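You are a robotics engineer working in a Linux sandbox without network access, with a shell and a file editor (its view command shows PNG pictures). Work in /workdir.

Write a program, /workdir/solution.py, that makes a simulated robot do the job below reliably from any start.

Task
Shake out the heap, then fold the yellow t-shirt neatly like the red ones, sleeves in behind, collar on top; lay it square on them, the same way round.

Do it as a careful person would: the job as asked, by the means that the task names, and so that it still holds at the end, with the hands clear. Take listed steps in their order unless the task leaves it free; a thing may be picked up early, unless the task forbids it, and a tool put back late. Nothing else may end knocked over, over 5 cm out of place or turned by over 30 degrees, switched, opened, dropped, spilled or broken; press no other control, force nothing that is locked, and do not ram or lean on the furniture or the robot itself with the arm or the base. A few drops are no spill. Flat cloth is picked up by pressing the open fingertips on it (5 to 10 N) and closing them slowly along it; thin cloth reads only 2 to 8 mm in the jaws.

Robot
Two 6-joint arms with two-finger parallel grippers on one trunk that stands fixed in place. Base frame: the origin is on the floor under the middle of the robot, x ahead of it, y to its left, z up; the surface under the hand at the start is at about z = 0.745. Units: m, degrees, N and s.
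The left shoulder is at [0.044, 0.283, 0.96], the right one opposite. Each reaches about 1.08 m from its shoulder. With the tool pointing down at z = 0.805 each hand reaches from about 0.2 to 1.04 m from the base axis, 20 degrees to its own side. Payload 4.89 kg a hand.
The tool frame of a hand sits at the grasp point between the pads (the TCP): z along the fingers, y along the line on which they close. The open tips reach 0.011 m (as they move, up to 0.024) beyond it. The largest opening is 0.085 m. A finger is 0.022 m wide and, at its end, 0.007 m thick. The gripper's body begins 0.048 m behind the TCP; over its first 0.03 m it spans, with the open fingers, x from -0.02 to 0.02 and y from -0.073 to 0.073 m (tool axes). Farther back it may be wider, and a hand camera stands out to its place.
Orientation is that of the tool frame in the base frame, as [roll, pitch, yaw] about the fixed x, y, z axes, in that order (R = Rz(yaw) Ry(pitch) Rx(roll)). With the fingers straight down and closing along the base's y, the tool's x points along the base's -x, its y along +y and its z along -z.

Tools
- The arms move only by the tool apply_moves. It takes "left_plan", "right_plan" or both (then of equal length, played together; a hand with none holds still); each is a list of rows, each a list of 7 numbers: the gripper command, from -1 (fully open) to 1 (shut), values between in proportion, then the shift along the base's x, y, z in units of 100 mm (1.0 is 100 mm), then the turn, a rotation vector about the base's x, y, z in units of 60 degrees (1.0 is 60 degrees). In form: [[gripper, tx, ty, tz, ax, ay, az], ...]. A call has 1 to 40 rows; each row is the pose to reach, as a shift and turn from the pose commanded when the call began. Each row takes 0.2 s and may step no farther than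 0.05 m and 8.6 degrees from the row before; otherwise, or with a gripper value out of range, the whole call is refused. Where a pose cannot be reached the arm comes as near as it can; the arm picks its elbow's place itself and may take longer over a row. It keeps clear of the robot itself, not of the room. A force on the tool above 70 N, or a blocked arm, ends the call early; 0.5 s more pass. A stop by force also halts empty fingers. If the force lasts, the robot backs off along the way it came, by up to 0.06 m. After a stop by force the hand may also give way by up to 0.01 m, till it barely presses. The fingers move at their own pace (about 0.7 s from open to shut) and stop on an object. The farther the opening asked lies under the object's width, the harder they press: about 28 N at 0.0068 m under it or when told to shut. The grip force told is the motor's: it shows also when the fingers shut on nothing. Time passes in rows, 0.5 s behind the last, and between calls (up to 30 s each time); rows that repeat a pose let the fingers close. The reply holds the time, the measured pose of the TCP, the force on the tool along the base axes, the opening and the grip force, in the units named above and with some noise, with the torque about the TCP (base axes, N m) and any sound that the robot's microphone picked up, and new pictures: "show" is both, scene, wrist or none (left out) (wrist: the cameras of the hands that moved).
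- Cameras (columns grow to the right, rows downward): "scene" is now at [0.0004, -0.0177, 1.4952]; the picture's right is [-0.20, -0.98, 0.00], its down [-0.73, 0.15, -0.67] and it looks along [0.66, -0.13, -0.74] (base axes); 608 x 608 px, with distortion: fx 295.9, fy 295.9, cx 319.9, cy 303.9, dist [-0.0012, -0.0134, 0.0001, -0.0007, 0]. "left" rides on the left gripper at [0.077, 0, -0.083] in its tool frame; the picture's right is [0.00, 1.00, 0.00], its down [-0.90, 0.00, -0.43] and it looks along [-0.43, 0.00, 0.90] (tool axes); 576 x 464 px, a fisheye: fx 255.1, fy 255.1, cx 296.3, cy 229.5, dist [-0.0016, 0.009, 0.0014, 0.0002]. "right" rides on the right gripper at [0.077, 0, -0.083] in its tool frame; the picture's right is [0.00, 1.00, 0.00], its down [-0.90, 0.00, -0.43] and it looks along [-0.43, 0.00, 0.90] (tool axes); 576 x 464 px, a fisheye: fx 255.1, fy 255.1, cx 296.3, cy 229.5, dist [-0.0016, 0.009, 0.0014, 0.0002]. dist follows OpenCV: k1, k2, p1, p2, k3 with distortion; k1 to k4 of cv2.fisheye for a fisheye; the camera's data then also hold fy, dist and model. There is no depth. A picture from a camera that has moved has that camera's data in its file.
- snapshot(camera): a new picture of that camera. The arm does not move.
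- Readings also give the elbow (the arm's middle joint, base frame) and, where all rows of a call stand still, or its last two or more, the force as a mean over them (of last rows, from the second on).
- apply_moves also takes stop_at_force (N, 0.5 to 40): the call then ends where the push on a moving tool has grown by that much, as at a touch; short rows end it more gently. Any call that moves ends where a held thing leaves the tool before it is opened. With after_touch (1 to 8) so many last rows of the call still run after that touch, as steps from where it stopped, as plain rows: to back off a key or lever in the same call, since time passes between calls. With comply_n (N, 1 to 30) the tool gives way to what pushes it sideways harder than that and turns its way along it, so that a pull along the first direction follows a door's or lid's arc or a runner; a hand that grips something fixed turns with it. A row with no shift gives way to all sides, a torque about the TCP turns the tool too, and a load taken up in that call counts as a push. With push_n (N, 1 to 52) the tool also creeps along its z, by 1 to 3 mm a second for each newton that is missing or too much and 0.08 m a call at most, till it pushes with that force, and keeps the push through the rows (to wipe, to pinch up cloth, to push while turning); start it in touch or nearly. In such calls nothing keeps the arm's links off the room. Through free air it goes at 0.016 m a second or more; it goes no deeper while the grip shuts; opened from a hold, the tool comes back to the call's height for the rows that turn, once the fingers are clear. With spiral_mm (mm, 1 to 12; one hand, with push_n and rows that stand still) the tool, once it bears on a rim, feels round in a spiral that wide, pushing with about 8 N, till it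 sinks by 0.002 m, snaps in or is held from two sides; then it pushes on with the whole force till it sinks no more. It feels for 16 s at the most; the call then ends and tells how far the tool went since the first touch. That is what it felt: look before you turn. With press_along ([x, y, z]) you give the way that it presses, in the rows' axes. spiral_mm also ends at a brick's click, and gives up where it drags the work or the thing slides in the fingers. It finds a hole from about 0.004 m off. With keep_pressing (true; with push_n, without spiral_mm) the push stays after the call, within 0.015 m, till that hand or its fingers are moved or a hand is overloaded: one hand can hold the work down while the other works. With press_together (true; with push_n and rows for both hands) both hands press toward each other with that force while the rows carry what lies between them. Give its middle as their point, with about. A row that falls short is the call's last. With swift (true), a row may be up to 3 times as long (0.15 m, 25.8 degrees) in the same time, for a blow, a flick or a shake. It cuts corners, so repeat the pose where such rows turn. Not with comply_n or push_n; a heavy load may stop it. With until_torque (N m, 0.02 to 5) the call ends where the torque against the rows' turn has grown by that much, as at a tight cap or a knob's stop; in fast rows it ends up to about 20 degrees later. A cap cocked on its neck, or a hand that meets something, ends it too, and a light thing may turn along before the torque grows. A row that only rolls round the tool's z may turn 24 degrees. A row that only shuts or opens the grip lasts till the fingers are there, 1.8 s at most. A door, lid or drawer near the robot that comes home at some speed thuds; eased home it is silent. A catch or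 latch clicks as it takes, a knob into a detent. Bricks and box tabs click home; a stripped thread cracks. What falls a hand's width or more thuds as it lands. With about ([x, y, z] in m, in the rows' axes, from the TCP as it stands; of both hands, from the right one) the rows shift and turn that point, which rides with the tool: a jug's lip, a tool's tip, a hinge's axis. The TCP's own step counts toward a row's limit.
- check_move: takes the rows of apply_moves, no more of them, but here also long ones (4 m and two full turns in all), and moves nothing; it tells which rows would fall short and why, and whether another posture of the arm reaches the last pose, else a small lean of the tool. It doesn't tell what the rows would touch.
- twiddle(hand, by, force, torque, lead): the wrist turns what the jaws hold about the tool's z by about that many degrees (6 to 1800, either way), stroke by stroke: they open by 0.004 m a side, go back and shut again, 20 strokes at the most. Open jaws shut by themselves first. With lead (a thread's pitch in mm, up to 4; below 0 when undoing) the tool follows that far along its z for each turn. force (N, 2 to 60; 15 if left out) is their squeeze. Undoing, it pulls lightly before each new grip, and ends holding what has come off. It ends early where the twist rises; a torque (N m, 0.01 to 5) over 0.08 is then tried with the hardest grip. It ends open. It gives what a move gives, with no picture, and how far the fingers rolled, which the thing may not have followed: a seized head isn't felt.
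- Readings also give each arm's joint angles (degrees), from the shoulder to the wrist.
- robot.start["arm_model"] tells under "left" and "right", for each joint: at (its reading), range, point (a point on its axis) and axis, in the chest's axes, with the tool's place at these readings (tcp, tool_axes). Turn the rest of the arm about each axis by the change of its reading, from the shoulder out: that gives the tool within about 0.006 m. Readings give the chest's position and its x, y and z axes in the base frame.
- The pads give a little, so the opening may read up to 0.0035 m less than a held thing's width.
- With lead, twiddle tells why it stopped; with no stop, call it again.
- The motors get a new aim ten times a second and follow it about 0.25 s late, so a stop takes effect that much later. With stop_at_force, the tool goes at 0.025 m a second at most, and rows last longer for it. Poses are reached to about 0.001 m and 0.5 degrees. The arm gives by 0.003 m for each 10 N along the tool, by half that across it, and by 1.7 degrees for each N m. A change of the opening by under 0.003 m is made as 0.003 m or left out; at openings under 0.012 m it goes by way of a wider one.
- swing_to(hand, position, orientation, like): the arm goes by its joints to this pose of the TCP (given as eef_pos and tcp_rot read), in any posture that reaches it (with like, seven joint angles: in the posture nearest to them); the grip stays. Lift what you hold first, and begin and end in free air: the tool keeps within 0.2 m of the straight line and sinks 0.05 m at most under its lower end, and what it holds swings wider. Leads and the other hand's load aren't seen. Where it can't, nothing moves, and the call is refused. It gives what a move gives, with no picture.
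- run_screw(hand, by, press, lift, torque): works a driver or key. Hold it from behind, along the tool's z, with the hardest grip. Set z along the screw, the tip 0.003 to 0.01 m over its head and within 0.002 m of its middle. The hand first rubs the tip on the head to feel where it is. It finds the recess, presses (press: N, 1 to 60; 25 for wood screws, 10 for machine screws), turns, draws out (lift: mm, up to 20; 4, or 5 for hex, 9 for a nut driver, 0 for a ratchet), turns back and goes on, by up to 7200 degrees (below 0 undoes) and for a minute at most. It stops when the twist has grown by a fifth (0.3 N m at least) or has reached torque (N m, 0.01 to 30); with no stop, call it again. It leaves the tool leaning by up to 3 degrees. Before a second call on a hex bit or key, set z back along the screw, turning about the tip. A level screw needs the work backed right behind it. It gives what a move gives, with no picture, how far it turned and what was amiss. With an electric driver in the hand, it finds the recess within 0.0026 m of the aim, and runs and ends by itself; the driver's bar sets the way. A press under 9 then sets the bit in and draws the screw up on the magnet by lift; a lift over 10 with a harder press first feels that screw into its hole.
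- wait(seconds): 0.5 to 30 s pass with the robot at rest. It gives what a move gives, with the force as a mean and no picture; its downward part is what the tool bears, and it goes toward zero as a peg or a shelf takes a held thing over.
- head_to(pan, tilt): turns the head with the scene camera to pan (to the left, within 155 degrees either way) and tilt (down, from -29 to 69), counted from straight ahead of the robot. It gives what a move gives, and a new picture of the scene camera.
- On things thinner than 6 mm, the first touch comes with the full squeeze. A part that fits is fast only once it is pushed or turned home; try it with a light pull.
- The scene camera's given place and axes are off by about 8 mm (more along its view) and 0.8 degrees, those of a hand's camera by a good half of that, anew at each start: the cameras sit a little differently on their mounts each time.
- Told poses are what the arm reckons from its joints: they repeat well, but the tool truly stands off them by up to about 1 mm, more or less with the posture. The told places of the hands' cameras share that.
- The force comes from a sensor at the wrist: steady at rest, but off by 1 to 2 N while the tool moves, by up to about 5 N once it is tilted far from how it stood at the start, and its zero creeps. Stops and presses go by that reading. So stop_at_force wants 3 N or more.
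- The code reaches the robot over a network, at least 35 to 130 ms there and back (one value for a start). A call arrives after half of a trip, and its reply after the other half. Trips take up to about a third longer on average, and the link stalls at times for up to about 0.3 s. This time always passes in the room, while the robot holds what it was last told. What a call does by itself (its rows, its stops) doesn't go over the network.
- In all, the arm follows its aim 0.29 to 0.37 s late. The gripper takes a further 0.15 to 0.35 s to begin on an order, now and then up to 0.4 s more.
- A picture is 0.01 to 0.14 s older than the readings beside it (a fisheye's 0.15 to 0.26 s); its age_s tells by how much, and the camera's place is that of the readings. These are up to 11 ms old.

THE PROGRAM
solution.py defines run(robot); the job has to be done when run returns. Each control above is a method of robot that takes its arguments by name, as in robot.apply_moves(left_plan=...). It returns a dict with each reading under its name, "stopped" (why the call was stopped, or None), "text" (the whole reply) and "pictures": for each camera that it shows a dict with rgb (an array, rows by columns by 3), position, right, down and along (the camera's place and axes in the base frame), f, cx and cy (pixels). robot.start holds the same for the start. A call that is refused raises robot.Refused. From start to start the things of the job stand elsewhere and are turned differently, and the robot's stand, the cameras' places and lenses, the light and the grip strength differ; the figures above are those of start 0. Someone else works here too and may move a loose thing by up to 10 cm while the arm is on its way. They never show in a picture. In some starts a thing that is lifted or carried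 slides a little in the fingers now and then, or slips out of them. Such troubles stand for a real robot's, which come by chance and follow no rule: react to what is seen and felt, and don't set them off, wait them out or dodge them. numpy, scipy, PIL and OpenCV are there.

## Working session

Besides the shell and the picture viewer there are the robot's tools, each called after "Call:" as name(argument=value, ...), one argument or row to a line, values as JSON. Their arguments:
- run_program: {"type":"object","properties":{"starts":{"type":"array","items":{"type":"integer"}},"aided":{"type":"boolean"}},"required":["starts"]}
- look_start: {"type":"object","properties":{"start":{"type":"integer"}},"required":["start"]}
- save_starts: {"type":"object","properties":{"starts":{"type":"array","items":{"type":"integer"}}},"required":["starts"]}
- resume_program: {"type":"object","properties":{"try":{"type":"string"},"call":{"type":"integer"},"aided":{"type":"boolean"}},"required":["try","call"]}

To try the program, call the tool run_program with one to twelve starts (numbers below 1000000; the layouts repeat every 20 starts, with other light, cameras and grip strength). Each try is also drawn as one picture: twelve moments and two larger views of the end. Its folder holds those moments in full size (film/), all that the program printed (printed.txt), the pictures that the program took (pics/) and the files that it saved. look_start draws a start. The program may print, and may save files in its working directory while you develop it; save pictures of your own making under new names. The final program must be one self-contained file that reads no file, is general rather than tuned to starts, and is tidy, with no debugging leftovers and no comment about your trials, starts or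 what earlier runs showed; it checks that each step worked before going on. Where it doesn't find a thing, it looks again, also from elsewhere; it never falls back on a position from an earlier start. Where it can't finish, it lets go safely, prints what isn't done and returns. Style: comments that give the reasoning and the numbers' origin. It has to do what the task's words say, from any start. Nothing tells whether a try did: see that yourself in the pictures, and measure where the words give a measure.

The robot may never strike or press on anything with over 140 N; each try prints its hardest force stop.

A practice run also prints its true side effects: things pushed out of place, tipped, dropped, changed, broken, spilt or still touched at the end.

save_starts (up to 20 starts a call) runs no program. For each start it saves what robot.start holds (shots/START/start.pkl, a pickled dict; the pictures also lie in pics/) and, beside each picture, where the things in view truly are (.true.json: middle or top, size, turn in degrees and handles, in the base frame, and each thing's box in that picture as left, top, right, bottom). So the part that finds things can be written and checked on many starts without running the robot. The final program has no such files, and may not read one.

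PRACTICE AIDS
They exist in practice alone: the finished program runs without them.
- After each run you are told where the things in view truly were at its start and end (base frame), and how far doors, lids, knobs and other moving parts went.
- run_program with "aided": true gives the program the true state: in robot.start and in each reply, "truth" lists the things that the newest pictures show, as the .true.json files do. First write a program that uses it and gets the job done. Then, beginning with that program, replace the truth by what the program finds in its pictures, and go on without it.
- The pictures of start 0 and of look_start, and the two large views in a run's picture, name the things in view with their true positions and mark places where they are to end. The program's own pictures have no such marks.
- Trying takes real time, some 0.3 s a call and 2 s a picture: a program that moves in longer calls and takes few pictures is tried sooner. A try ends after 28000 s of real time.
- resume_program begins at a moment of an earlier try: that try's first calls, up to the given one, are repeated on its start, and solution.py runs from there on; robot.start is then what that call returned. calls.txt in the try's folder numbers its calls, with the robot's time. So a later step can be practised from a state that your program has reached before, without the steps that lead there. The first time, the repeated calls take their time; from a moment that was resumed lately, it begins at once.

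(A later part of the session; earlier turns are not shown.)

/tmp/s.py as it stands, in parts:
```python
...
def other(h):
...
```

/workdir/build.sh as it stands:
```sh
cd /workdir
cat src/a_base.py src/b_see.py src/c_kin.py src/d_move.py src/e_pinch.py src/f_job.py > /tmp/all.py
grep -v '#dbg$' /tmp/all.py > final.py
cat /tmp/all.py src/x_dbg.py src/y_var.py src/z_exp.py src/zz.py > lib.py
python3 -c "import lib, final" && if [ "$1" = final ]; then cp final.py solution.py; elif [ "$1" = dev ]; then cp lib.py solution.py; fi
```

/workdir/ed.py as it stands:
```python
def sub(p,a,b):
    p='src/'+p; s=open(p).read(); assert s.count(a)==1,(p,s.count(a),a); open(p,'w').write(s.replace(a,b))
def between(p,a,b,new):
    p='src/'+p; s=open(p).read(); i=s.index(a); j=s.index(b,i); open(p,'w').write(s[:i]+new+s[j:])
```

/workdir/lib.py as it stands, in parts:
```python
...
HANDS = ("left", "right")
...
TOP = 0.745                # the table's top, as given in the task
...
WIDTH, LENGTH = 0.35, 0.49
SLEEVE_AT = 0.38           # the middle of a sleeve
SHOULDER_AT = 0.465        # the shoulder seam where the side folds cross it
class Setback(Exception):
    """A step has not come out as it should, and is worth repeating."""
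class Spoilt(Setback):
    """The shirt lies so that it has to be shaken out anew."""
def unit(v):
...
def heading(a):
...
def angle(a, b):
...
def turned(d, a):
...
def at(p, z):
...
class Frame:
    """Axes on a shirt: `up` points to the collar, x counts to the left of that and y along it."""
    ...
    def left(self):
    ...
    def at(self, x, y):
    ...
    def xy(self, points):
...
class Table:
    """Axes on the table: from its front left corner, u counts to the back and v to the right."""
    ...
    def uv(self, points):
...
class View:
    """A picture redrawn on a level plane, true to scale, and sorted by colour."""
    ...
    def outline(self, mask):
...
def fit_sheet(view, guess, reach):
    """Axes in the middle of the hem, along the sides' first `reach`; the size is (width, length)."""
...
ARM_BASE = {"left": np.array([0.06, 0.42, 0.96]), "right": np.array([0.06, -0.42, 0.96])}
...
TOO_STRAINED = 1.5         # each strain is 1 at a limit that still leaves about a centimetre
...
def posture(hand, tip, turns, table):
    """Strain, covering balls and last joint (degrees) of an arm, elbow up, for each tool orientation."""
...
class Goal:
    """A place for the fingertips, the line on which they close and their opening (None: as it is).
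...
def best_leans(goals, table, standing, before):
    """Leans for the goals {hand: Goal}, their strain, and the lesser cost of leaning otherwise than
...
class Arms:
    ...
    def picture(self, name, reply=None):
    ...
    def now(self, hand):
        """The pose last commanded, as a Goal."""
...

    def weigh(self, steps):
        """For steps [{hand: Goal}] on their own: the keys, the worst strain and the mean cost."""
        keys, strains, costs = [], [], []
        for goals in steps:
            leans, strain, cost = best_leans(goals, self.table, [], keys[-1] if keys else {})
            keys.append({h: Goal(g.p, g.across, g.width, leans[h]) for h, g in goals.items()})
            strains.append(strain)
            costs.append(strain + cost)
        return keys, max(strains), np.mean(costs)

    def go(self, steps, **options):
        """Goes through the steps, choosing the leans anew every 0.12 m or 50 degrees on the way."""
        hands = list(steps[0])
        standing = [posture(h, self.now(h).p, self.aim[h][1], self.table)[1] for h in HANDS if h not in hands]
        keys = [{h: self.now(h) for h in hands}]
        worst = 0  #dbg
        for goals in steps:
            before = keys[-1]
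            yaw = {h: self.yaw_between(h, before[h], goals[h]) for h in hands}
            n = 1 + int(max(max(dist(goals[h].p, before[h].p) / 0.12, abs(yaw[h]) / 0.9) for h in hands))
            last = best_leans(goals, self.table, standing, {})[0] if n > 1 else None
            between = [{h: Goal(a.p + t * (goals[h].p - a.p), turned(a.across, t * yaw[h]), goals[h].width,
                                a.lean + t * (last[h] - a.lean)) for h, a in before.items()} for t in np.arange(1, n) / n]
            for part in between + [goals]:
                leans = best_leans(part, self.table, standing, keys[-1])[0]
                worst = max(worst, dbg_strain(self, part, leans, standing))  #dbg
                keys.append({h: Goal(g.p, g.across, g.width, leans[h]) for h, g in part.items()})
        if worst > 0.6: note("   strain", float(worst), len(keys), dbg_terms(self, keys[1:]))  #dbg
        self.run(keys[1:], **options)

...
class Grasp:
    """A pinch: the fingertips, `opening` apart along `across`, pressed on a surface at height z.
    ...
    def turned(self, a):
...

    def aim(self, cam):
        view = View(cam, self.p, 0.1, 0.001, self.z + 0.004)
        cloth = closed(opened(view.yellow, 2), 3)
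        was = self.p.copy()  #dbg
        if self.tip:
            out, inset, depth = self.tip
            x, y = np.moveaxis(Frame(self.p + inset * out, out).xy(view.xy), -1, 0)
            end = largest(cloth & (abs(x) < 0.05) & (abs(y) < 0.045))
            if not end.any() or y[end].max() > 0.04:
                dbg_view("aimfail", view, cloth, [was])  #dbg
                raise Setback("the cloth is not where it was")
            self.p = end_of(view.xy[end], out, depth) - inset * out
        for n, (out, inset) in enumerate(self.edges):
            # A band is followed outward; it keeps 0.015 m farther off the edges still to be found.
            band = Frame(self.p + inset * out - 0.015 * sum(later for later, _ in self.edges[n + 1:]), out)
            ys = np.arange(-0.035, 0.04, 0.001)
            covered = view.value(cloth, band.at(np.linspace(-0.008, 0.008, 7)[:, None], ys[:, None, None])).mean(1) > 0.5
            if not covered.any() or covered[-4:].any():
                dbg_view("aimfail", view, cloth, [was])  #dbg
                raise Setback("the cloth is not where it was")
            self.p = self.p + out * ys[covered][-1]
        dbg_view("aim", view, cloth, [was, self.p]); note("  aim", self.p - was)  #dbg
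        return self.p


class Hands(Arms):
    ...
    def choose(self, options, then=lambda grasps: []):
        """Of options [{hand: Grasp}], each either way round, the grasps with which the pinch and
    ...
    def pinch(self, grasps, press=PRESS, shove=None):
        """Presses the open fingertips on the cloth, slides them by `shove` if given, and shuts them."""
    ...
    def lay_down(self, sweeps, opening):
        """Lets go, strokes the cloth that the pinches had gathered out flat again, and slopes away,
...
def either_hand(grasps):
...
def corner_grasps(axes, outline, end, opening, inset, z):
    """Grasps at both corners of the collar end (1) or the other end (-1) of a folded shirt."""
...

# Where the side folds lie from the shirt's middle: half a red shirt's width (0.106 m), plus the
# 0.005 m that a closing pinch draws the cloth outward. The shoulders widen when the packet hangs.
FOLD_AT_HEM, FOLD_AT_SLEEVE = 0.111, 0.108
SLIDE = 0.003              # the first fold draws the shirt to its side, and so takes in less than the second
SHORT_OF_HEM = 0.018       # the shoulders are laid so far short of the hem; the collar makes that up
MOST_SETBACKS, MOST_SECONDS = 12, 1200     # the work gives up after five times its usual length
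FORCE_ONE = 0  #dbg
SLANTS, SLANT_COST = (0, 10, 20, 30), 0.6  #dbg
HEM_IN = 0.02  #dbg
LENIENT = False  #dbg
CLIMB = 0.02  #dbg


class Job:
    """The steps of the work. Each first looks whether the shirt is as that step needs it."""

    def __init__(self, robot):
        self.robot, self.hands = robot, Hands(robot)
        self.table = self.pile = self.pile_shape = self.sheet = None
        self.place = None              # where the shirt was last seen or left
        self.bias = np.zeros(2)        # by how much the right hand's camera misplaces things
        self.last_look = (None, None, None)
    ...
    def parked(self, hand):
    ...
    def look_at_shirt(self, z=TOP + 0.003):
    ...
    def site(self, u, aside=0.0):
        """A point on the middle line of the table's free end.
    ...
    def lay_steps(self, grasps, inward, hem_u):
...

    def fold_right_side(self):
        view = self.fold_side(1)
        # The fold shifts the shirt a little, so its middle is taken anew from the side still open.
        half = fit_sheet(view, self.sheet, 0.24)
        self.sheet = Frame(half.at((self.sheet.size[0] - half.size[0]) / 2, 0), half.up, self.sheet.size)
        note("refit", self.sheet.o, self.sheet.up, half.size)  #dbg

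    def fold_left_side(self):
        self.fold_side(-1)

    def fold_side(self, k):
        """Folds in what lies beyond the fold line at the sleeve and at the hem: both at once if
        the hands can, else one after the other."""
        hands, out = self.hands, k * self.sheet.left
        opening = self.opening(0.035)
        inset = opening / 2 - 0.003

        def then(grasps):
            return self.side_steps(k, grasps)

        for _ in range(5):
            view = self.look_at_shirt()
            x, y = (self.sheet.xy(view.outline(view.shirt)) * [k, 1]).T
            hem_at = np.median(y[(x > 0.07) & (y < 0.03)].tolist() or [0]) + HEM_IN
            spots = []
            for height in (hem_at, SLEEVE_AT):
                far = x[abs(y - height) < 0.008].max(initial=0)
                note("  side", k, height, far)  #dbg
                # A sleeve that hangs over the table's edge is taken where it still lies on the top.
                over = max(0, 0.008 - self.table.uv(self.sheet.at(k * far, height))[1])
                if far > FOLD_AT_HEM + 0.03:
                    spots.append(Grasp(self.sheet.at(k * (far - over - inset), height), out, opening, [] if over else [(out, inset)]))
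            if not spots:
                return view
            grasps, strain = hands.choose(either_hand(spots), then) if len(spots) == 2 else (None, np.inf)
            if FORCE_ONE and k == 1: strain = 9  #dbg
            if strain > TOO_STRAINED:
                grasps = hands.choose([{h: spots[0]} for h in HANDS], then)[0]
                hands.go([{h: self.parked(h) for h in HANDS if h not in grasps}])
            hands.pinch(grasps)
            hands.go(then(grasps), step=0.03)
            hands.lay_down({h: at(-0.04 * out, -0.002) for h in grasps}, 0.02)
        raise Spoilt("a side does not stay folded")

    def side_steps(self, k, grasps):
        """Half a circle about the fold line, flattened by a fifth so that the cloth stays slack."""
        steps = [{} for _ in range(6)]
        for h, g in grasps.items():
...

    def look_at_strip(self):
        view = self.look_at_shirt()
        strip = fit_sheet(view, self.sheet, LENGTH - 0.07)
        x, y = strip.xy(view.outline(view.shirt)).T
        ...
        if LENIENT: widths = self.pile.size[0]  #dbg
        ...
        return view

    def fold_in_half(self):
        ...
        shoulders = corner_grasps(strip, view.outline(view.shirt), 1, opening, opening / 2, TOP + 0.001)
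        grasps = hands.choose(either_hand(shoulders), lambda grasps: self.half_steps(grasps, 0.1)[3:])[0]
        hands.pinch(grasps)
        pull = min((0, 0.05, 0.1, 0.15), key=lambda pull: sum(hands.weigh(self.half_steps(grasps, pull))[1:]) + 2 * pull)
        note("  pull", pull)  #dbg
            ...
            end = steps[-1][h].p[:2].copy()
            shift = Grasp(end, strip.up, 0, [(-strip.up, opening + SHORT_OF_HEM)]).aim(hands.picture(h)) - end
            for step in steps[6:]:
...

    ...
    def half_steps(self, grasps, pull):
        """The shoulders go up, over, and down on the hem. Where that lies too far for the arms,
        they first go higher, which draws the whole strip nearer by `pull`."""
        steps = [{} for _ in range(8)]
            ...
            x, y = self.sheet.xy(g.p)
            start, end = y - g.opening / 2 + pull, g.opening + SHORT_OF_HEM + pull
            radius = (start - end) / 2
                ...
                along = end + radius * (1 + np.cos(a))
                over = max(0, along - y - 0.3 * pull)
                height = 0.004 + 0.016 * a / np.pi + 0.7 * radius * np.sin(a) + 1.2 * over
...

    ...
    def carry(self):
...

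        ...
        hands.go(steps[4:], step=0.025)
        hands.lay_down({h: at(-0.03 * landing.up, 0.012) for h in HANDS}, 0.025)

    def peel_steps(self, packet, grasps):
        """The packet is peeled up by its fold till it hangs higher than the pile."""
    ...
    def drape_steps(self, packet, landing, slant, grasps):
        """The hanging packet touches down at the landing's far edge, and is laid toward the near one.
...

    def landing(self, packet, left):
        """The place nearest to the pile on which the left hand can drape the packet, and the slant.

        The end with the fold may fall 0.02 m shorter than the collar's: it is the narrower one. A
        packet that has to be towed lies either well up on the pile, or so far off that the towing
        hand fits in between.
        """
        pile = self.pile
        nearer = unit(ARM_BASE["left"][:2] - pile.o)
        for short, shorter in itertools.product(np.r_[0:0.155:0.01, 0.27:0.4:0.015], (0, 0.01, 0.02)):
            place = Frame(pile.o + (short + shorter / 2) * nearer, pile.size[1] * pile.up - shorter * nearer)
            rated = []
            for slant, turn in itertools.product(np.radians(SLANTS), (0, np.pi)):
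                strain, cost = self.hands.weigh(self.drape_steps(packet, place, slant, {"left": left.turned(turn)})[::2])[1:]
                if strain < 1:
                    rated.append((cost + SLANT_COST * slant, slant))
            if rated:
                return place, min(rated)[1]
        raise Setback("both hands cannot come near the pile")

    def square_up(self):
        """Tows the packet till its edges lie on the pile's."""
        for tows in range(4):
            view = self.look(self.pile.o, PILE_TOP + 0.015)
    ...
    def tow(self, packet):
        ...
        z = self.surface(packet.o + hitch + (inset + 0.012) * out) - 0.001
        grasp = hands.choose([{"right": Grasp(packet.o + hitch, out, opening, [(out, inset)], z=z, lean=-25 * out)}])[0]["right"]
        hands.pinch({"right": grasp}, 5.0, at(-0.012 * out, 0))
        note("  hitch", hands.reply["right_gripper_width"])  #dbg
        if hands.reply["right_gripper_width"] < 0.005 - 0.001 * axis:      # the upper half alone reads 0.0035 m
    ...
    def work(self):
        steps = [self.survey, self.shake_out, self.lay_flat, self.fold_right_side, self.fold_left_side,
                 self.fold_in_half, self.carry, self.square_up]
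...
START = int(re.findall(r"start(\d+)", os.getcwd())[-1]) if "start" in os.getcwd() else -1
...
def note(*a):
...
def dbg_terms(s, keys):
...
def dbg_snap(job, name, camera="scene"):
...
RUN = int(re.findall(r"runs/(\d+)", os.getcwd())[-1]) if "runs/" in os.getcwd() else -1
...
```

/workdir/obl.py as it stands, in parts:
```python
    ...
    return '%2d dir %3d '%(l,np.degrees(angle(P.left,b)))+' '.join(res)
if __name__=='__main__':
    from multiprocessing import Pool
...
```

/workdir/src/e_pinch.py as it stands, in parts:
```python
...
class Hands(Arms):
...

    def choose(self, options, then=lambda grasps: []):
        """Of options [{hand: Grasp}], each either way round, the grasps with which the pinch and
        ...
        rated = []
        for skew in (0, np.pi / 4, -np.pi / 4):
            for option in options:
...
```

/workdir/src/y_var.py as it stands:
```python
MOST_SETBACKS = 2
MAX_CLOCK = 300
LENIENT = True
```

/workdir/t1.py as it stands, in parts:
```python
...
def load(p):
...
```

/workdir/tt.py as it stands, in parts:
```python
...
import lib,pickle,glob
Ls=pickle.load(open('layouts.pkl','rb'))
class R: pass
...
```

```bash
cd /workdir; rm -rf old/src5; cp -r src old/src5; cat > e.py <<'E'
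from ed import *
J='f_job.py'
between(J,'# Where the side folds lie','class Job:','''# Where the side folds lie from the shirt's middle: half a red shirt's width (0.106 m), plus the
# 0.008 m that a closing pinch draws the cloth outward. The shoulders are folded narrower, since
# they widen by about 0.02 m while the packet hangs from the hands.
FOLD_AT_HEM, FOLD_AT_SLEEVE = 0.114, 0.100
SLIDE = 0.003              # the first fold draws the shirt to its side, and so takes in less than the second
SHORT_OF_HEM = 0.018       # the shoulders are laid so far short of the hem; the collar makes that up
SLANTS = (0, 10, 20, 30)   # degrees; a packet that hangs more aslant than this creases
CLIMB = 0.02               # how much higher a packet is towed when it has to climb the pile's side
MOST_SETBACKS, MOST_SECONDS = 12, 1200     # the work gives up after five times its usual length
LENIENT = False  #dbg


''')
between(J,'    def fold_right_side(self):','    def look_at_strip(self):','''    def fold_left_side(self):
        """Where the right side lies too far for the left arm, this fold first draws the shirt leftward."""
        room = self.table.uv(self.sheet.at(-FOLD_AT_HEM, LENGTH / 2))[1] - 0.012
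        for pull in np.arange(0, room, 0.015):
            drawn = Frame(self.sheet.at(-pull, 0), self.sheet.up)
            spots = [Grasp(drawn.at(x - 0.015, y), drawn.left, 0.035) for x, y in ((WIDTH / 2, 0.02), (SLEEVE_END, SLEEVE_AT))]
            if self.hands.choose(either_hand(spots), lambda grasps: self.side_steps(drawn, 1, grasps))[1] < 1:
                break
        note("  pull", pull)  #dbg
        view = self.fold_side(-1, pull)
        # The fold shifts the shirt a little, so its middle is taken anew from the side still open.
        half = fit_sheet(view, self.sheet, 0.24)
        note("refit", self.sheet.xy(half.at((half.size[0] - self.sheet.size[0]) / 2, 0)), np.degrees(angle(self.sheet.up, half.up)), half.size)  #dbg
        self.sheet = Frame(half.at((half.size[0] - self.sheet.size[0]) / 2, 0), half.up, self.sheet.size)

    def fold_right_side(self):
        self.fold_side(1)

    def fold_side(self, k, pull=0.0):
        """Folds in what lies beyond the fold line at the sleeve and at the hem: both at once if
        the hands can, else one after the other."""
        hands, out = self.hands, k * self.sheet.left
        opening = self.opening(0.035)
        inset = opening / 2 - 0.003

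        def then(grasps):
            return self.side_steps(self.sheet, k, grasps, pull * (len(grasps) == 2))

        for _ in range(5):
            view = self.look_at_shirt()
            x, y = (self.sheet.xy(view.outline(view.shirt)) * [k, 1]).T
            hem_at = np.median(y[(x > 0.07) & (y < 0.03)].tolist() or [0]) + 0.02
            spots = []
            for height in (hem_at, SLEEVE_AT):
                far = x[abs(y - height) < 0.008].max(initial=0)
                note("  side", k, height, far)  #dbg
                # A sleeve that hangs over the table's edge is taken where it still lies on the top.
                over = max(0, 0.008 - self.table.uv(self.sheet.at(k * far, height))[1])
                if far > FOLD_AT_HEM + 0.03:
                    spots.append(Grasp(self.sheet.at(k * (far - over - inset), height), out, opening, [] if over else [(out, inset)]))
            if not spots:
                return view
            grasps, strain = hands.choose(either_hand(spots), then) if len(spots) == 2 else (None, np.inf)
            if strain > TOO_STRAINED:
                grasps = hands.choose([{h: spots[0]} for h in HANDS], then)[0]
                hands.go([{h: self.parked(h) for h in HANDS if h not in grasps}])
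            hands.pinch(grasps)
            hands.go(then(grasps), step=0.03)
            if len(grasps) == 2:
                self.sheet.o, self.place, pull = self.sheet.o + pull * out, self.place + pull * out, 0.0
            hands.lay_down({h: at(-0.04 * out, -0.002) for h in grasps}, 0.02)
        raise Spoilt("a side does not stay folded")

    def side_steps(self, sheet, k, grasps, pull=0.0):
        """Outward by `pull`, then half a circle about the fold line, flattened by a fifth so that
        the cloth stays slack."""
        steps = [{} for _ in range(7)]
        for h, g in grasps.items():
            x, y = sheet.xy(g.p)
            line = (FOLD_AT_SLEEVE if y > LENGTH / 2 else FOLD_AT_HEM) + k * SLIDE
            radius = k * x - g.opening / 2 * abs(g.across @ sheet.left) - line
            for step, t in zip(steps, np.arange(7) / 6):
                p = sheet.at(k * (pull + line + radius * np.cos(np.pi * t) + 0.006 * t + (k * x - line - radius) * (t == 0)), y)
                step[h] = Goal(at(p, TOP + max(0.008, 0.002 + 0.012 * t + 0.8 * radius * np.sin(np.pi * t))), g.across)
        return steps if pull else steps[1:]

''')
sub('a_base.py','SLEEVE_AT = 0.38           # the middle of a sleeve','SLEEVE_AT, SLEEVE_END = 0.38, 0.215        # the middle of a sleeve, and how far out its cuff lies there')
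sub(J,'self.fold_right_side, self.fold_left_side,','self.fold_left_side, self.fold_right_side,')
# half fold
sub(J,'''        pull = min((0, 0.05, 0.1, 0.15), key=lambda pull: sum(hands.weigh(self.half_steps(grasps, pull))[1:]) + 2 * pull)''',
'''        pull = min((0, 0.035, 0.07), key=lambda pull: sum(hands.weigh(self.half_steps(grasps, pull))[1:]) + 4 * pull)''')
sub(J,'self.half_steps(grasps, 0.1)[3:]','self.half_steps(grasps, 0.07)[3:]')
sub(J,'''        they first go higher, which draws the whole strip nearer by `pull`."""''','''        they first go back and higher, which draws the whole strip nearer by `pull`; its sag
        swallows another 0.4 of that."""''')
sub(J,'start, end = y - g.opening / 2 + pull,','start, end = y - g.opening / 2 + 1.4 * pull,')
sub(J,'over = max(0, along - y - 0.3 * pull)','over = max(0, along - y - 0.4 * pull)')
sub(J,'.aim(hands.picture(h)) - end','.aim(hands.picture(h), 0.06) - end')
E_='e_pinch.py'
sub(E_,'''    def aim(self, cam):
        view = View(cam, self.p, 0.1, 0.001''','''    def aim(self, cam, within=0.04):
        view = View(cam, self.p, 0.03 + 2 * within, 0.001''')
sub(E_,'y[end].max() > 0.04:','y[end].max() > within:')
sub(E_,'ys = np.arange(-0.035, 0.04, 0.001)','ys = np.arange(0.005 - within, within, 0.001)')
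# standing arm
sub('d_move.py','''        for goals in steps:
            leans, strain, cost = best_leans(goals, self.table, [], keys[-1] if keys else {})''','''        standing = self.standing(self.holding - set(steps[0]))     # an empty hand can make way
        for goals in steps:
            leans, strain, cost = best_leans(goals, self.table, standing, keys[-1] if keys else {})''')
sub('d_move.py','''        standing = [posture(h, self.now(h).p, self.aim[h][1], self.table)[1] for h in HANDS if h not in hands]
''','''        standing = self.standing(set(HANDS) - set(hands))
''')
sub('d_move.py','''    def weigh(self, steps):''','''    def standing(self, hands):
        return [posture(h, self.now(h).p, self.aim[h][1], self.table)[1] for h in hands]

    def weigh(self, steps):''')
# landing and swing
sub(J,'''        hands.lay_down({h: at(-0.03 * landing.up, 0.012) for h in HANDS}, 0.025)
''','''        if angle(landing.up, self.pile.up) > 0.01:
            hands.lay_down({"left": at(-0.03 * landing.up, 0.012)}, 0.025)
            dbg_snap(self, "swing")  #dbg
            hands.go(self.drape_steps(packet, self.pile, 0, {"right": grasps["right"]})[-1:], step=0.015)
        hands.lay_down({h: at(-0.03 * self.pile.up, 0.012) for h in HANDS if h in hands.holding}, 0.025)
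''')
between(J,'    def landing(self, packet, left):','    def square_up(self):','''    def landing(self, packet, left):
        """The place nearest to the pile on which the left hand can drape the packet, and the slant.

        The end with the fold may come down to the left, for the right hand to swing it home: drawn
        by that hand's corner, the packet turns about a point 0.27 m ahead of it. A packet that has
        to be towed lies to the pile's left: well up on it, or so far off that a hand fits in between.
        """
        pile = self.pile
        nearer, pivot = unit(ARM_BASE["left"][:2] - pile.o), pile.at(-0.09, 0.17)
        leftward = turned(pile.left, np.clip(angle(pile.left, nearer), -0.25, 0.25))
        swung = [Frame(pivot + turned(pile.o - pivot, -swing) + short * nearer, turned(pile.up, -swing))
                 for short in (0, 0.01) for swing in np.radians([0, 4, 8, 12, 16])]
        for place in swung + [Frame(pile.o + short * leftward, pile.up) for short in np.r_[0.02:0.155:0.01, 0.27:0.4:0.015]]:
            rated = []
            for slant, turn in itertools.product(np.radians(SLANTS), (0, np.pi)):
                strain, cost = self.hands.weigh(self.drape_steps(packet, place, slant, {"left": left.turned(turn)})[::2])[1:]
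                if strain < 1:
                    rated.append((cost + 0.6 * slant, slant))
            if rated:
                return place, min(rated)[1]
        raise Setback("both hands cannot come near the pile")

''')
sub(J,'''        grasp = hands.choose([{"right": Grasp(packet.o + hitch, out, opening, [(out, inset)], z=z, lean=-25 * out)}])[0]["right"]
        hands.pinch({"right": grasp}, 5.0, at(-0.012 * out, 0))
''','''        for lean in (25, 12, 0):
            grasps, strain = hands.choose([{"right": Grasp(packet.o + hitch, out, opening, [(out, inset)], z=z, lean=-lean * out)}])
            if strain < 1:
                break
        grasp = grasps["right"]
        hands.pinch(grasps, 5.0, at(-0.012 * out, 0))
''')
E
python3 e.py && sh build.sh dev && cat > dry.py <<'E'
from lib import *
import lib, pickle, sys
Ls=pickle.load(open('layouts.pkl','rb')); Ls[16]=dict(Ls[18],pile=((0.968,-0.348),heading(np.radians(64))))
class R: pass
def rect(x0,x1,y0,y1):
    xs=np.arange(x0,x1,0.002); ys=np.arange(y0,y1,0.002)
    return np.vstack([np.c_[xs,0*xs+y0],np.c_[xs,0*xs+y1],np.c_[0*ys+x0,ys],np.c_[0*ys+x1,ys]])
LOGS=[]
W=lambda F,q:F.at(q[:,:1],q[:,1:])
lib.note=lambda *a: LOGS.append(a)
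def job(l):
    r=R(); r.start=pickle.load(open(f'shots/{l}/start.pkl','rb')); s=Job(r); s.table=s.hands.table=Table(Ls[l]['o'],Ls[l]['a'])
    s.pile=Frame(*Ls[l]['pile'],np.array([.21,.232])); return s
def rep(tag): a=LOGS[-1]; return '%s %.1f %s %s'%(tag,a[2],a[4],a[5]) if a[2]>0.6 or '0.0' not in a[5] else ''
def one(l):
    s=job(l); T=s.table; H=s.hands; t0=time.time(); out=[l,T.o.round(2),round(np.degrees(T.yaw)),T.uv(s.site(0))[1].round(2)]
    co={"left":Grasp(s.site(0.39,-.16),T.v,.035),"right":Grasp(s.site(0.39,.16),T.v,.035)}
    for hem_u in np.arange(.49,.39,-.015):
        g,st=H.choose([co],lambda g:s.lay_steps(g,-T.u,hem_u))
        if H.weigh(s.lay_steps(g,-T.u,hem_u)[-1:])[1]<0.8: break
    out+=['hem',round(hem_u,3),rep('lay')]
    F=s.sheet=Frame(s.site(hem_u+0.012),-T.u)
    room=T.uv(F.at(-FOLD_AT_HEM,LENGTH/2))[1]-0.012
    for pull in np.arange(0,room,0.015):
        D=Frame(F.at(-pull,0),F.up)
        spots=[Grasp(D.at(x-0.015,y),D.left,0.035) for x,y in ((WIDTH/2,0.02),(SLEEVE_END,SLEEVE_AT))]
        if H.choose(either_hand(spots),lambda g:s.side_steps(D,1,g))[1]<1: break
    out+=['spull',round(pull,3),rep('side1')]
    spots=[Grasp(F.at(-(x-.0145),y),-F.left,.035) for x,y in ((.215,SLEEVE_AT),(.175,.02))]
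    g,st=H.choose(either_hand(spots),lambda g:s.side_steps(F,-1,g,pull)); out+=[rep('side-1')]
    F=s.sheet=D
    g,st=H.choose(either_hand(corner_grasps(F,W(F,rect(-.107,.107,0,.465)),1,.04,.02,TOP)),lambda g:s.half_steps(g,0.07)[3:]); out+=[rep('half')]
    pull=min((0,.035,.07),key=lambda p:sum(H.weigh(s.half_steps(g,p))[1:])+4*p); k,w,c=H.weigh(s.half_steps(g,pull)); out+=['pull',pull,round(w,1),dbg_terms(H,k) if w>.6 else '']
    K=Frame(F.at(0,pull+.12),T.u,np.array([.212,.24]))
    co=dict(zip(HANDS,corner_grasps(K,W(K,rect(-.107,.107,-.12,.12)),-1,.04,.017,TOP)))
    S,al=s.landing(K,co['left']); H.choose([co],lambda g:s.peel_steps(K,g)+s.drape_steps(K,S,al,g)); out+=['land',s.pile.xy(S.o).round(3),round(np.degrees(angle(S.up,s.pile.up))),'slant',round(np.degrees(al)),rep('carry'),'t',round(time.time()-t0,1)]
    return ' '.join(str(o) for o in out if not (isinstance(o,str) and not o))
if __name__=='__main__':
    from multiprocessing import Pool
    for r in Pool(2).imap(one,list(map(int,sys.argv[1:]))): print(r)
E
python3 dry.py $(seq 0 19)
```

```text
0 [0.35 0.11] 0 0.23 hem 0.49 spull 0.0 pull 0 0.0 land [0. 0.] 0 slant 20 t 6.1
1 [0.45 0.22] 0 0.23 hem 0.49 spull 0.0 pull 0 0.0 land [0. 0.] 0 slant 20 t 6.2
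2 [0.4  0.08] 0 0.2 hem 0.49 spull 0.0 pull 0 0.0 land [0. 0.] 0 slant 30 t 5.9
3 [0.4  0.07] -1 0.23 hem 0.49 spull 0.0 pull 0 0.0 land [0.012 0.007] 4 slant 20 carry 0.9 {'lspan': (0.9, 9)} skew 0.0 t 6.1
4 [0.23 0.11] 0 0.23 hem 0.49 spull 0.0 pull 0 0.0 land [0. 0.] 0 slant 30 t 5.6
5 [0.3  0.16] 0 0.22 hem 0.49 spull 0.0 pull 0 0.0 land [0. 0.] 0 slant 0 t 6.0
6 [0.39 0.17] 0 0.23 hem 0.49 spull 0.0 pull 0 0.0 land [0. 0.] 0 slant 10 t 5.8
7 [0.35 0.21] 0 0.21 hem 0.49 spull 0.0 pull 0 0.0 land [0. 0.] 0 slant 0 t 5.9
8 [0.19 0.17] 0 0.23 hem 0.49 spull 0.0 pull 0 0.0 land [0. 0.] 0 slant 0 t 6.0
9 [ 0.44 -0.18] 0 0.19 hem 0.46 spull 0.06 side1 0.9 {'lspan': (0.8, 1)} skew -0.8 pull 0 0.0 land [0.285 0.007] 0 slant 10 t 27.7
10 [0.24 0.41] 0 0.23 hem 0.49 spull 0.0 side-1 0.8 {'crowd': (0.5, 0)} skew 0.0 pull 0 0.0 land [0. 0.] 0 slant 0 t 5.7
11 [0.4  0.18] 0 0.23 hem 0.49 spull 0.0 pull 0 0.0 land [0. 0.] 0 slant 10 t 5.9
12 [0.19 0.06] 0 0.23 hem 0.49 spull 0.0 pull 0 0.0 land [0. 0.] 0 slant 20 t 5.9
13 [0.26 0.12] 0 0.23 hem 0.49 spull 0.0 pull 0 0.0 land [0. 0.] 0 slant 10 t 5.8
14 [0.35 0.32] 0 0.23 hem 0.49 spull 0.0 pull 0 0.0 land [0. 0.] 0 slant 0 t 6.0
15 [0.45 0.06] 0 0.23 hem 0.49 spull 0.0 pull 0 0.0 land [ 0.078 -0.02 ] 0 slant 30 carry 0.7 {'lspan': (0.7, 5)} skew 0.0 t 6.3
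16 [ 0.37 -0.1 ] 45 0.22 hem 0.49 spull 0.0 side1 0.7 {'lshelf': (0.4, 0), 'lspan': (0.7, 4)} skew -0.8 pull 0 0.1 land [0.043 0.031] 16 slant 20 t 8.7
17 [0.4  0.02] 0 0.23 hem 0.49 spull 0.0 side1 0.7 {'crowd': (0.5, 0)} skew 0.0 pull 0 0.0 land [0.012 0.007] 4 slant 30 carry 0.8 {'lspan': (0.8, 5), 'ltop': (0.3, 9)} skew 0.0 t 5.8
18 [ 0.37 -0.1 ] 45 0.23 hem 0.49 spull 0.0 side1 0.8 {'lspan': (0.7, 1), 'lshelf': (0.6, 4)} skew -0.8 pull 0 0.1 land [0.012 0.007] 4 slant 30 carry 0.9 {'lspan': (0.4, 9), 'ltop': (0.5, 9)} skew 0.0 t 8.4
19 [0.45 0.12] 0 0.22 hem 0.49 spull 0.0 pull 0 0.0 land [0. 0.] 0 slant 10 t 6.0
```

```bash
cd /workdir; cat > e.py <<'E'
from ed import *
J='f_job.py'
sub('e_pinch.py','def choose(self, options, then=lambda grasps: []):','def choose(self, options, then=lambda grasps: [], skews=(0, 45, -45)):')
sub('e_pinch.py','for skew in (0, np.pi / 4, -np.pi / 4):','for skew in np.radians(skews):')
sub(J,'self.side_steps(drawn, 1, grasps))[1] < 1:','self.side_steps(drawn, 1, grasps), [0])[1] < 1:')
sub(J,'for pull in np.arange(0, room, 0.015):','for pull in np.linspace(0, max(room, 0), 5):')
E
python3 e.py; sed -i 's/s.side_steps(D,1,g))\[1\]<1: break/s.side_steps(D,1,g),[0])[1]<1: break/; s/np.arange(0,room,0.015)/np.linspace(0,room,5)/' dry.py
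cat > src/zz.py <<'E'
EXPS = {}
VARS = {49: dict(CLIMB=0.05), 69: dict(CLIMB=0.09)}
globals().update(VARS.get(START, {})); globals().update(EXPS.get(RUN, {}))
E
sed -i 's/MAX_CLOCK = 300/MAX_CLOCK = 340/' src/y_var.py; sh build.sh dev; python3 dry.py 9 16 18 15
```

```text
9 [ 0.44 -0.18] 0 0.19 hem 0.46 spull 0.064 side1 6.6 {'lspan': (6.6, 1)} skew 0.0 pull 0 0.0 land [0.285 0.007] 0 slant 10 t 14.9
16 [ 0.37 -0.1 ] 45 0.22 hem 0.49 spull 0.071 side1 0.8 {'lspan': (0.8, 1)} skew 0.0 pull 0 0.0 land [0.043 0.031] 16 slant 20 t 10.1
18 [ 0.37 -0.1 ] 45 0.23 hem 0.49 spull 0.078 side1 1.0 {'lspan': (1.0, 1)} skew 0.0 pull 0 0.0 land [0.012 0.007] 4 slant 30 carry 0.9 {'lspan': (0.4, 9), 'ltop': (0.5, 9)} skew 0.0 t 10.1
15 [0.45 0.06] 0 0.23 hem 0.49 spull 0.0 pull 0 0.0 land [ 0.078 -0.02 ] 0 slant 30 carry 0.7 {'lspan': (0.7, 5)} skew 0.0 t 6.5
```

Call:
run_program(
  starts=[29,49,69,35,55,36,56,38,37,20,22,23],
  aided=true,
)

```text
start 29: the program ran to its end; ended at 277 s after 95 calls; force stops 0; side effects: none; picture: runs/030_start29/film.png
truly, at the start (base frame, m): yellow t-shirt middle [0.771, -0.343, 0.777], its own corners (two of the hem, then the upper outer ends) [[0.77, -0.282, 0.746], [0.799, -0.345, 0.746], [0.729, -0.441, 0.749], [0.729, -0.358, 0.746]], the middle of its top edge [0.735, -0.347, 0.804], 18% lying open
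truly, at the end (base frame, m): yellow t-shirt middle [0.57, -0.596, 0.76], its own corners (two of the hem, then the upper outer ends) [[0.653, -0.5, 0.762], [0.709, -0.6, 0.763], [0.595, -0.586, 0.75], [0.531, -0.492, 0.759]], the middle of its top edge [0.666, -0.54, 0.766], 28% lying open; folded red t-shirt middle [0.703, -0.851, 0.776], turned -62.0 degrees; folded red t-shirt middle [0.709, -0.842, 0.755], turned -64.0 degrees
truly, parts that move: white mailer left inner wall turns from 90 (shut) to 0 (open) degrees: 0 at the start, 0 to 0 on the way, 0 at the end; white mailer left front ear turns from 90 (shut) to 0 (open) degrees: -0 at the start, -0 to -0 on the way, -0 at the end; white mailer left outer wall turns from 90 (shut) to 0 (open) degrees: -0 at the start, -0 to -0 on the way, -0 at the end; white mailer left wall top turns from 90 (shut) to 0 (open) degrees: 0 at the start, 0 to 0 on the way, 0 at the end
Setback in carry: an arm fell short of its pose
While letting go: an arm fell short of its pose
Setback in carry: the cloth lies out of reach
Not done: carry, square_up

start 49: the program ran to its end; ended at 296 s after 105 calls; force stops 0; side effects: none; picture: runs/030_start49/film.png
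truly, at the start (base frame, m): yellow t-shirt middle [0.771, -0.343, 0.777], its own corners (two of the hem, then the upper outer ends) [[0.77, -0.282, 0.746], [0.799, -0.345, 0.746], [0.729, -0.441, 0.749], [0.729, -0.358, 0.746]], the middle of its top edge [0.735, -0.347, 0.804], 18% lying open; folded red t-shirt middle [0.703, -0.851, 0.776], turned -62.0 degrees; folded red t-shirt middle [0.709, -0.842, 0.755], turned -64.0 degrees
truly, at the end (base frame, m): yellow t-shirt middle [0.478, -0.41, 0.769], its own corners (two of the hem, then the upper outer ends) [[0.492, -0.539, 0.755], [0.561, -0.348, 0.779], [0.533, -0.247, 0.748], [0.498, -0.412, 0.804]], the middle of its top edge [0.501, -0.521, 0.747], 17% lying open; folded red t-shirt middle [0.703, -0.851, 0.776], turned -62.0 degrees; folded red t-shirt middle [0.709, -0.842, 0.755], turned -64.0 degrees
truly, parts that move: white mailer left inner wall turns from 90 (shut) to 0 (open) degrees: 0 at the start, 0 to 0 on the way, 0 at the end
Setback in carry: the shirt is not folded neatly
Setback in shake_out: the cloth lies out of reach
Not done: shake_out, lay_flat, fold_left_side, fold_right_side, fold_in_half, carry, square_up

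start 69: the program ran to its end; ended at 396 s after 147 calls; force stops 0; side effects: child tee is still touched; picture: runs/030_start69/film.png
truly, at the start (base frame, m): yellow t-shirt middle [0.771, -0.343, 0.777], its own corners (two of the hem, then the upper outer ends) [[0.77, -0.282, 0.746], [0.798, -0.345, 0.746], [0.728, -0.441, 0.749], [0.729, -0.358, 0.746]], the middle of its top edge [0.735, -0.347, 0.804], 18% lying open
truly, at the end (base frame, m): yellow t-shirt middle [0.562, -0.367, 0.756], its own corners (two of the hem, then the upper outer ends) [[0.762, -0.48, 0.747], [0.754, -0.179, 0.752], [0.524, -0.169, 0.759], [0.508, -0.529, 0.796]], the middle of its top edge [0.56, -0.393, 0.759], 60% lying open; folded red t-shirt middle [0.709, -0.842, 0.755], turned -64.0 degrees; folded red t-shirt middle [0.702, -0.851, 0.776], turned -62.0 degrees
truly, parts that move: white mailer left inner wall turns from 90 (shut) to 0 (open) degrees: 0 at the start, 0 to 0 on the way, 0 at the end
Setback in carry: the shirt is not folded neatly
cut short

start 35: the program ran to its end; ended at 344 s after 127 calls; force stops 0; side effects: none; picture: runs/030_start35/film.png
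truly, at the start (base frame, m): yellow t-shirt middle [0.744, -0.054, 0.777], its own corners (two of the hem, then the upper outer ends) [[0.708, -0.004, 0.746], [0.767, -0.041, 0.746], [0.763, -0.159, 0.749], [0.717, -0.091, 0.746]], the middle of its top edge [0.716, -0.077, 0.804], 18% lying open
truly, at the end (base frame, m): yellow t-shirt middle [0.714, -0.151, 0.752], its own corners (two of the hem, then the upper outer ends) [[0.902, -0.063, 0.775], [0.958, -0.27, 0.748], [0.579, -0.364, 0.75], [0.609, -0.055, 0.76]], the middle of its top edge [0.498, -0.119, 0.747], 69% lying open; green shorts middle [1.101, -0.086, 0.776], its own corners (two of the hem, then the upper outer ends) [[1.138, -0.117, 0.746], [1.175, -0.02, 0.747], [0.984, -0.02, 0.747], [1.059, -0.139, 0.747]], the middle of its top edge [1.0, -0.172, 0.746], 22% lying open; folded red t-shirt middle [0.687, -0.619, 0.776], turned -105.0 degrees; folded red t-shirt middle [0.697, -0.62, 0.755], turned -107.0 degrees
truly, parts that move: white mailer left inner wall turns from 90 (shut) to 0 (open) degrees: 0 at the start, 0 to 0 on the way, 0 at the end
cut short

start 55: the program ran to its end; ended at 234 s after 91 calls; force stops 0; side effects: none; picture: runs/030_start55/film.png
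truly, at the start (base frame, m): yellow t-shirt middle [0.744, -0.054, 0.777], its own corners (two of the hem, then the upper outer ends) [[0.708, -0.004, 0.746], [0.767, -0.041, 0.746], [0.763, -0.159, 0.749], [0.717, -0.091, 0.746]], the middle of its top edge [0.716, -0.077, 0.804], 18% lying open
truly, at the end (base frame, m): yellow t-shirt middle [0.679, -0.611, 0.798], its own corners (two of the hem, then the upper outer ends) [[0.815, -0.573, 0.795], [0.775, -0.713, 0.796], [0.693, -0.593, 0.791], [0.687, -0.502, 0.784]], the middle of its top edge [0.783, -0.655, 0.793], 29% lying open; folded red t-shirt middle [0.689, -0.634, 0.776], turned -104.0 degrees; folded red t-shirt middle [0.698, -0.623, 0.755], turned -107.0 degrees
truly, parts that move: white mailer left inner wall turns from 90 (shut) to 0 (open) degrees: 0 at the start, 0 to 0 on the way, 0 at the end
The yellow shirt lies folded on the pile.

start 36: the program ran to its end; ended at 380 s after 140 calls; force stops 1, the hardest at 70 N; side effects: child tee is still touched; picture: runs/030_start36/film.png
truly, at the start (base frame, m): yellow t-shirt middle [0.75, 0.051, 0.777], its own corners (two of the hem, then the upper outer ends) [[0.695, 0.077, 0.746], [0.764, 0.075, 0.746], [0.819, -0.03, 0.749], [0.745, 0.006, 0.746]], the middle of its top edge [0.738, 0.018, 0.804], 18% lying open; switch base leaflet middle [0.648, 0.524, 1.213], turned -45.0 degrees
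truly, at the end (base frame, m): yellow t-shirt middle [0.667, -0.133, 0.752], its own corners (two of the hem, then the upper outer ends) [[0.751, -0.117, 0.747], [0.769, -0.367, 0.793], [0.901, -0.061, 0.746], [0.413, -0.024, 0.713]], the middle of its top edge [0.678, 0.057, 0.747], 65% lying open; folded red t-shirt middle [0.968, -0.348, 0.776], turned -26.0 degrees; folded red t-shirt middle [0.965, -0.333, 0.755], turned -28.0 degrees; green shorts middle [0.945, 0.258, 0.776], its own corners (two of the hem, then the upper outer ends) [[0.993, 0.263, 0.746], [0.951, 0.357, 0.747], [0.816, 0.222, 0.747], [0.954, 0.191, 0.747]], the middle of its top edge [0.935, 0.126, 0.746], 22% lying open; white mailer left wall top middle [0.788, 0.138, 0.401], turned to 0.0 degrees (shut 90.0, open 0.0); white mailer left inner wall middle [0.765, 0.161, 0.401], turned to 0.0 degrees (shut 90.0, open 0.0)
truly, parts that move: white mailer left wall top turns from 90 (shut) to 0 (open) degrees: 0 at the start, 0 to 0 on the way, 0 at the end; white mailer left inner wall turns from 90 (shut) to 0 (open) degrees: 0 at the start, 0 to 0 on the way, 0 at the end
Setback in lay_flat: stopped in row 1 (left hand): the force on the tool passed its limit at 70 N (the readings are from after the stop); the commanded pose is now the measured one
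cut short

start 56: the program ran to its end; ended at 292 s after 102 calls; force stops 0; side effects: none; picture: runs/030_start56/film.png
truly, at the start (base frame, m): yellow t-shirt middle [0.75, 0.051, 0.777], its own corners (two of the hem, then the upper outer ends) [[0.695, 0.077, 0.746], [0.764, 0.075, 0.746], [0.819, -0.03, 0.749], [0.745, 0.006, 0.746]], the middle of its top edge [0.738, 0.018, 0.804], 18% lying open; switch base leaflet middle [0.648, 0.524, 1.213], turned -45.0 degrees
truly, at the end (base frame, m): yellow t-shirt middle [0.938, -0.348, 0.797], its own corners (two of the hem, then the upper outer ends) [[0.93, -0.213, 0.799], [1.049, -0.275, 0.796], [0.989, -0.334, 0.792], [0.854, -0.302, 0.779]], the middle of its top edge [0.967, -0.243, 0.793], 28% lying open; folded red t-shirt middle [0.969, -0.351, 0.776], turned -24.0 degrees; folded red t-shirt middle [0.967, -0.336, 0.755], turned -27.0 degrees
truly, parts that move: white mailer left inner wall turns from 90 (shut) to 0 (open) degrees: 0 at the start, 0 to 0 on the way, 0 at the end
Setback in square_up: the pinch has not taken all the layers
Setback in square_up: the pinch has not taken all the layers
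Not done: square_up

start 38: the program ran to its end; ended at 263 s after 94 calls; force stops 0; side effects: none; picture: runs/030_start38/film.png
truly, at the start (base frame, m): yellow t-shirt middle [0.739, 0.029, 0.777], its own corners (two of the hem, then the upper outer ends) [[0.679, 0.039, 0.746], [0.746, 0.055, 0.746], [0.826, -0.032, 0.749], [0.745, -0.016, 0.746]], the middle of its top edge [0.735, -0.007, 0.804], 18% lying open; switch base leaflet middle [0.648, 0.524, 1.213], turned -45.0 degrees
truly, at the end (base frame, m): yellow t-shirt middle [0.926, -0.371, 0.798], its own corners (two of the hem, then the upper outer ends) [[0.989, -0.229, 0.799], [1.055, -0.394, 0.801], [0.935, -0.336, 0.798], [0.875, -0.247, 0.783]], the middle of its top edge [1.027, -0.33, 0.794], 30% lying open; folded red t-shirt middle [0.923, -0.359, 0.776], turned -61.0 degrees; folded red t-shirt middle [0.934, -0.356, 0.755], turned -65.0 degrees
truly, parts that move: white mailer left inner wall turns from 90 (shut) to 0 (open) degrees: 0 at the start, 0 to 0 on the way, 0 at the end
The yellow shirt lies folded on the pile.

start 37: the program ran to its end; ended at 229 s after 93 calls; force stops 0; side effects: none; picture: runs/030_start37/film.png
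truly, at the start (base frame, m): yellow t-shirt middle [0.747, -0.134, 0.777], its own corners (two of the hem, then the upper outer ends) [[0.738, -0.074, 0.746], [0.774, -0.133, 0.746], [0.717, -0.237, 0.748], [0.706, -0.155, 0.746]], the middle of its top edge [0.712, -0.142, 0.804], 18% lying open; switch base leaflet middle [1.029, 0.262, 1.213], turned -90.0 degrees
truly, at the end (base frame, m): yellow t-shirt middle [0.631, -0.623, 0.8], its own corners (two of the hem, then the upper outer ends) [[0.763, -0.548, 0.797], [0.738, -0.673, 0.795], [0.679, -0.693, 0.796], [0.629, -0.575, 0.791]], the middle of its top edge [0.729, -0.596, 0.792], 28% lying open; folded red t-shirt middle [0.638, -0.622, 0.776], turned -91.0 degrees; folded red t-shirt middle [0.647, -0.62, 0.755], turned -94.0 degrees
truly, parts that move: white mailer left inner wall turns from 90 (shut) to 0 (open) degrees: 0 at the start, 0 to 0 on the way, 0 at the end
The yellow shirt lies folded on the pile.

start 20: the program ran to its end; ended at 221 s after 81 calls; force stops 0; side effects: none; picture: runs/030_start20/film.png
truly, at the start (base frame, m): yellow t-shirt middle [0.667, -0.001, 0.777], its own corners (two of the hem, then the upper outer ends) [[0.635, 0.05, 0.746], [0.692, 0.011, 0.746], [0.681, -0.107, 0.748], [0.639, -0.036, 0.746]], the middle of its top edge [0.639, -0.023, 0.804], 18% lying open; folded red t-shirt middle [0.543, -0.503, 0.776], turned -98.0 degrees; folded red t-shirt middle [0.553, -0.507, 0.755], turned -100.0 degrees
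truly, at the end (base frame, m): yellow t-shirt middle [0.543, -0.502, 0.799], its own corners (two of the hem, then the upper outer ends) [[0.675, -0.475, 0.794], [0.634, -0.595, 0.8], [0.571, -0.548, 0.792], [0.549, -0.513, 0.791]], the middle of its top edge [0.652, -0.502, 0.793], 28% lying open; folded red t-shirt middle [0.543, -0.503, 0.776], turned -98.0 degrees; folded red t-shirt middle [0.553, -0.507, 0.755], turned -100.0 degrees
truly, parts that move: white mailer left inner wall turns from 90 (shut) to 0 (open) degrees: 0 at the start, 0 to 0 on the way, 0 at the end
The yellow shirt lies folded on the pile.

start 22: the program ran to its end; ended at 240 s after 90 calls; force stops 0; side effects: none; picture: runs/030_start22/film.png
truly, at the start (base frame, m): yellow t-shirt middle [0.743, -0.103, 0.777], its own corners (two of the hem, then the upper outer ends) [[0.712, -0.05, 0.746], [0.768, -0.091, 0.746], [0.753, -0.209, 0.749], [0.713, -0.137, 0.746]], the middle of its top edge [0.713, -0.123, 0.804], 18% lying open; folded red t-shirt middle [0.665, -0.529, 0.776], turned -116.0 degrees; folded red t-shirt middle [0.675, -0.525, 0.755], turned -118.0 degrees
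truly, at the end (base frame, m): yellow t-shirt middle [0.66, -0.514, 0.798], its own corners (two of the hem, then the upper outer ends) [[0.807, -0.503, 0.798], [0.74, -0.593, 0.795], [0.671, -0.593, 0.796], [0.697, -0.445, 0.795]], the middle of its top edge [0.753, -0.571, 0.794], 29% lying open; folded red t-shirt middle [0.666, -0.529, 0.776], turned -115.0 degrees; folded red t-shirt middle [0.676, -0.524, 0.755], turned -118.0 degrees
truly, parts that move: white mailer left inner wall turns from 90 (shut) to 0 (open) degrees: 0 at the start, 0 to 0 on the way, 0 at the end
The yellow shirt lies folded on the pile.

start 23: the program ran to its end; ended at 213 s after 84 calls; force stops 0; side effects: none; picture: runs/030_start23/film.png
truly, at the start (base frame, m): yellow t-shirt middle [0.736, -0.113, 0.777], its own corners (two of the hem, then the upper outer ends) [[0.697, -0.067, 0.746], [0.759, -0.098, 0.746], [0.766, -0.216, 0.749], [0.713, -0.152, 0.746]], the middle of its top edge [0.711, -0.139, 0.804], 18% lying open; switch base leaflet middle [1.029, 0.312, 1.213], turned -90.0 degrees; folded red t-shirt middle [0.628, -0.582, 0.776], turned -62.0 degrees; folded red t-shirt middle [0.635, -0.573, 0.755], turned -64.0 degrees
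truly, at the end (base frame, m): yellow t-shirt middle [0.618, -0.579, 0.8], its own corners (two of the hem, then the upper outer ends) [[0.707, -0.472, 0.803], [0.75, -0.558, 0.801], [0.682, -0.596, 0.797], [0.558, -0.567, 0.8]], the middle of its top edge [0.698, -0.505, 0.799], 27% lying open; folded red t-shirt middle [0.628, -0.582, 0.776], turned -62.0 degrees; folded red t-shirt middle [0.635, -0.573, 0.755], turned -64.0 degrees
truly, parts that move: white mailer left inner wall turns from 90 (shut) to 0 (open) degrees: 0 at the start, 0 to 0 on the way, 0 at the end
The yellow shirt lies folded on the pile.
```

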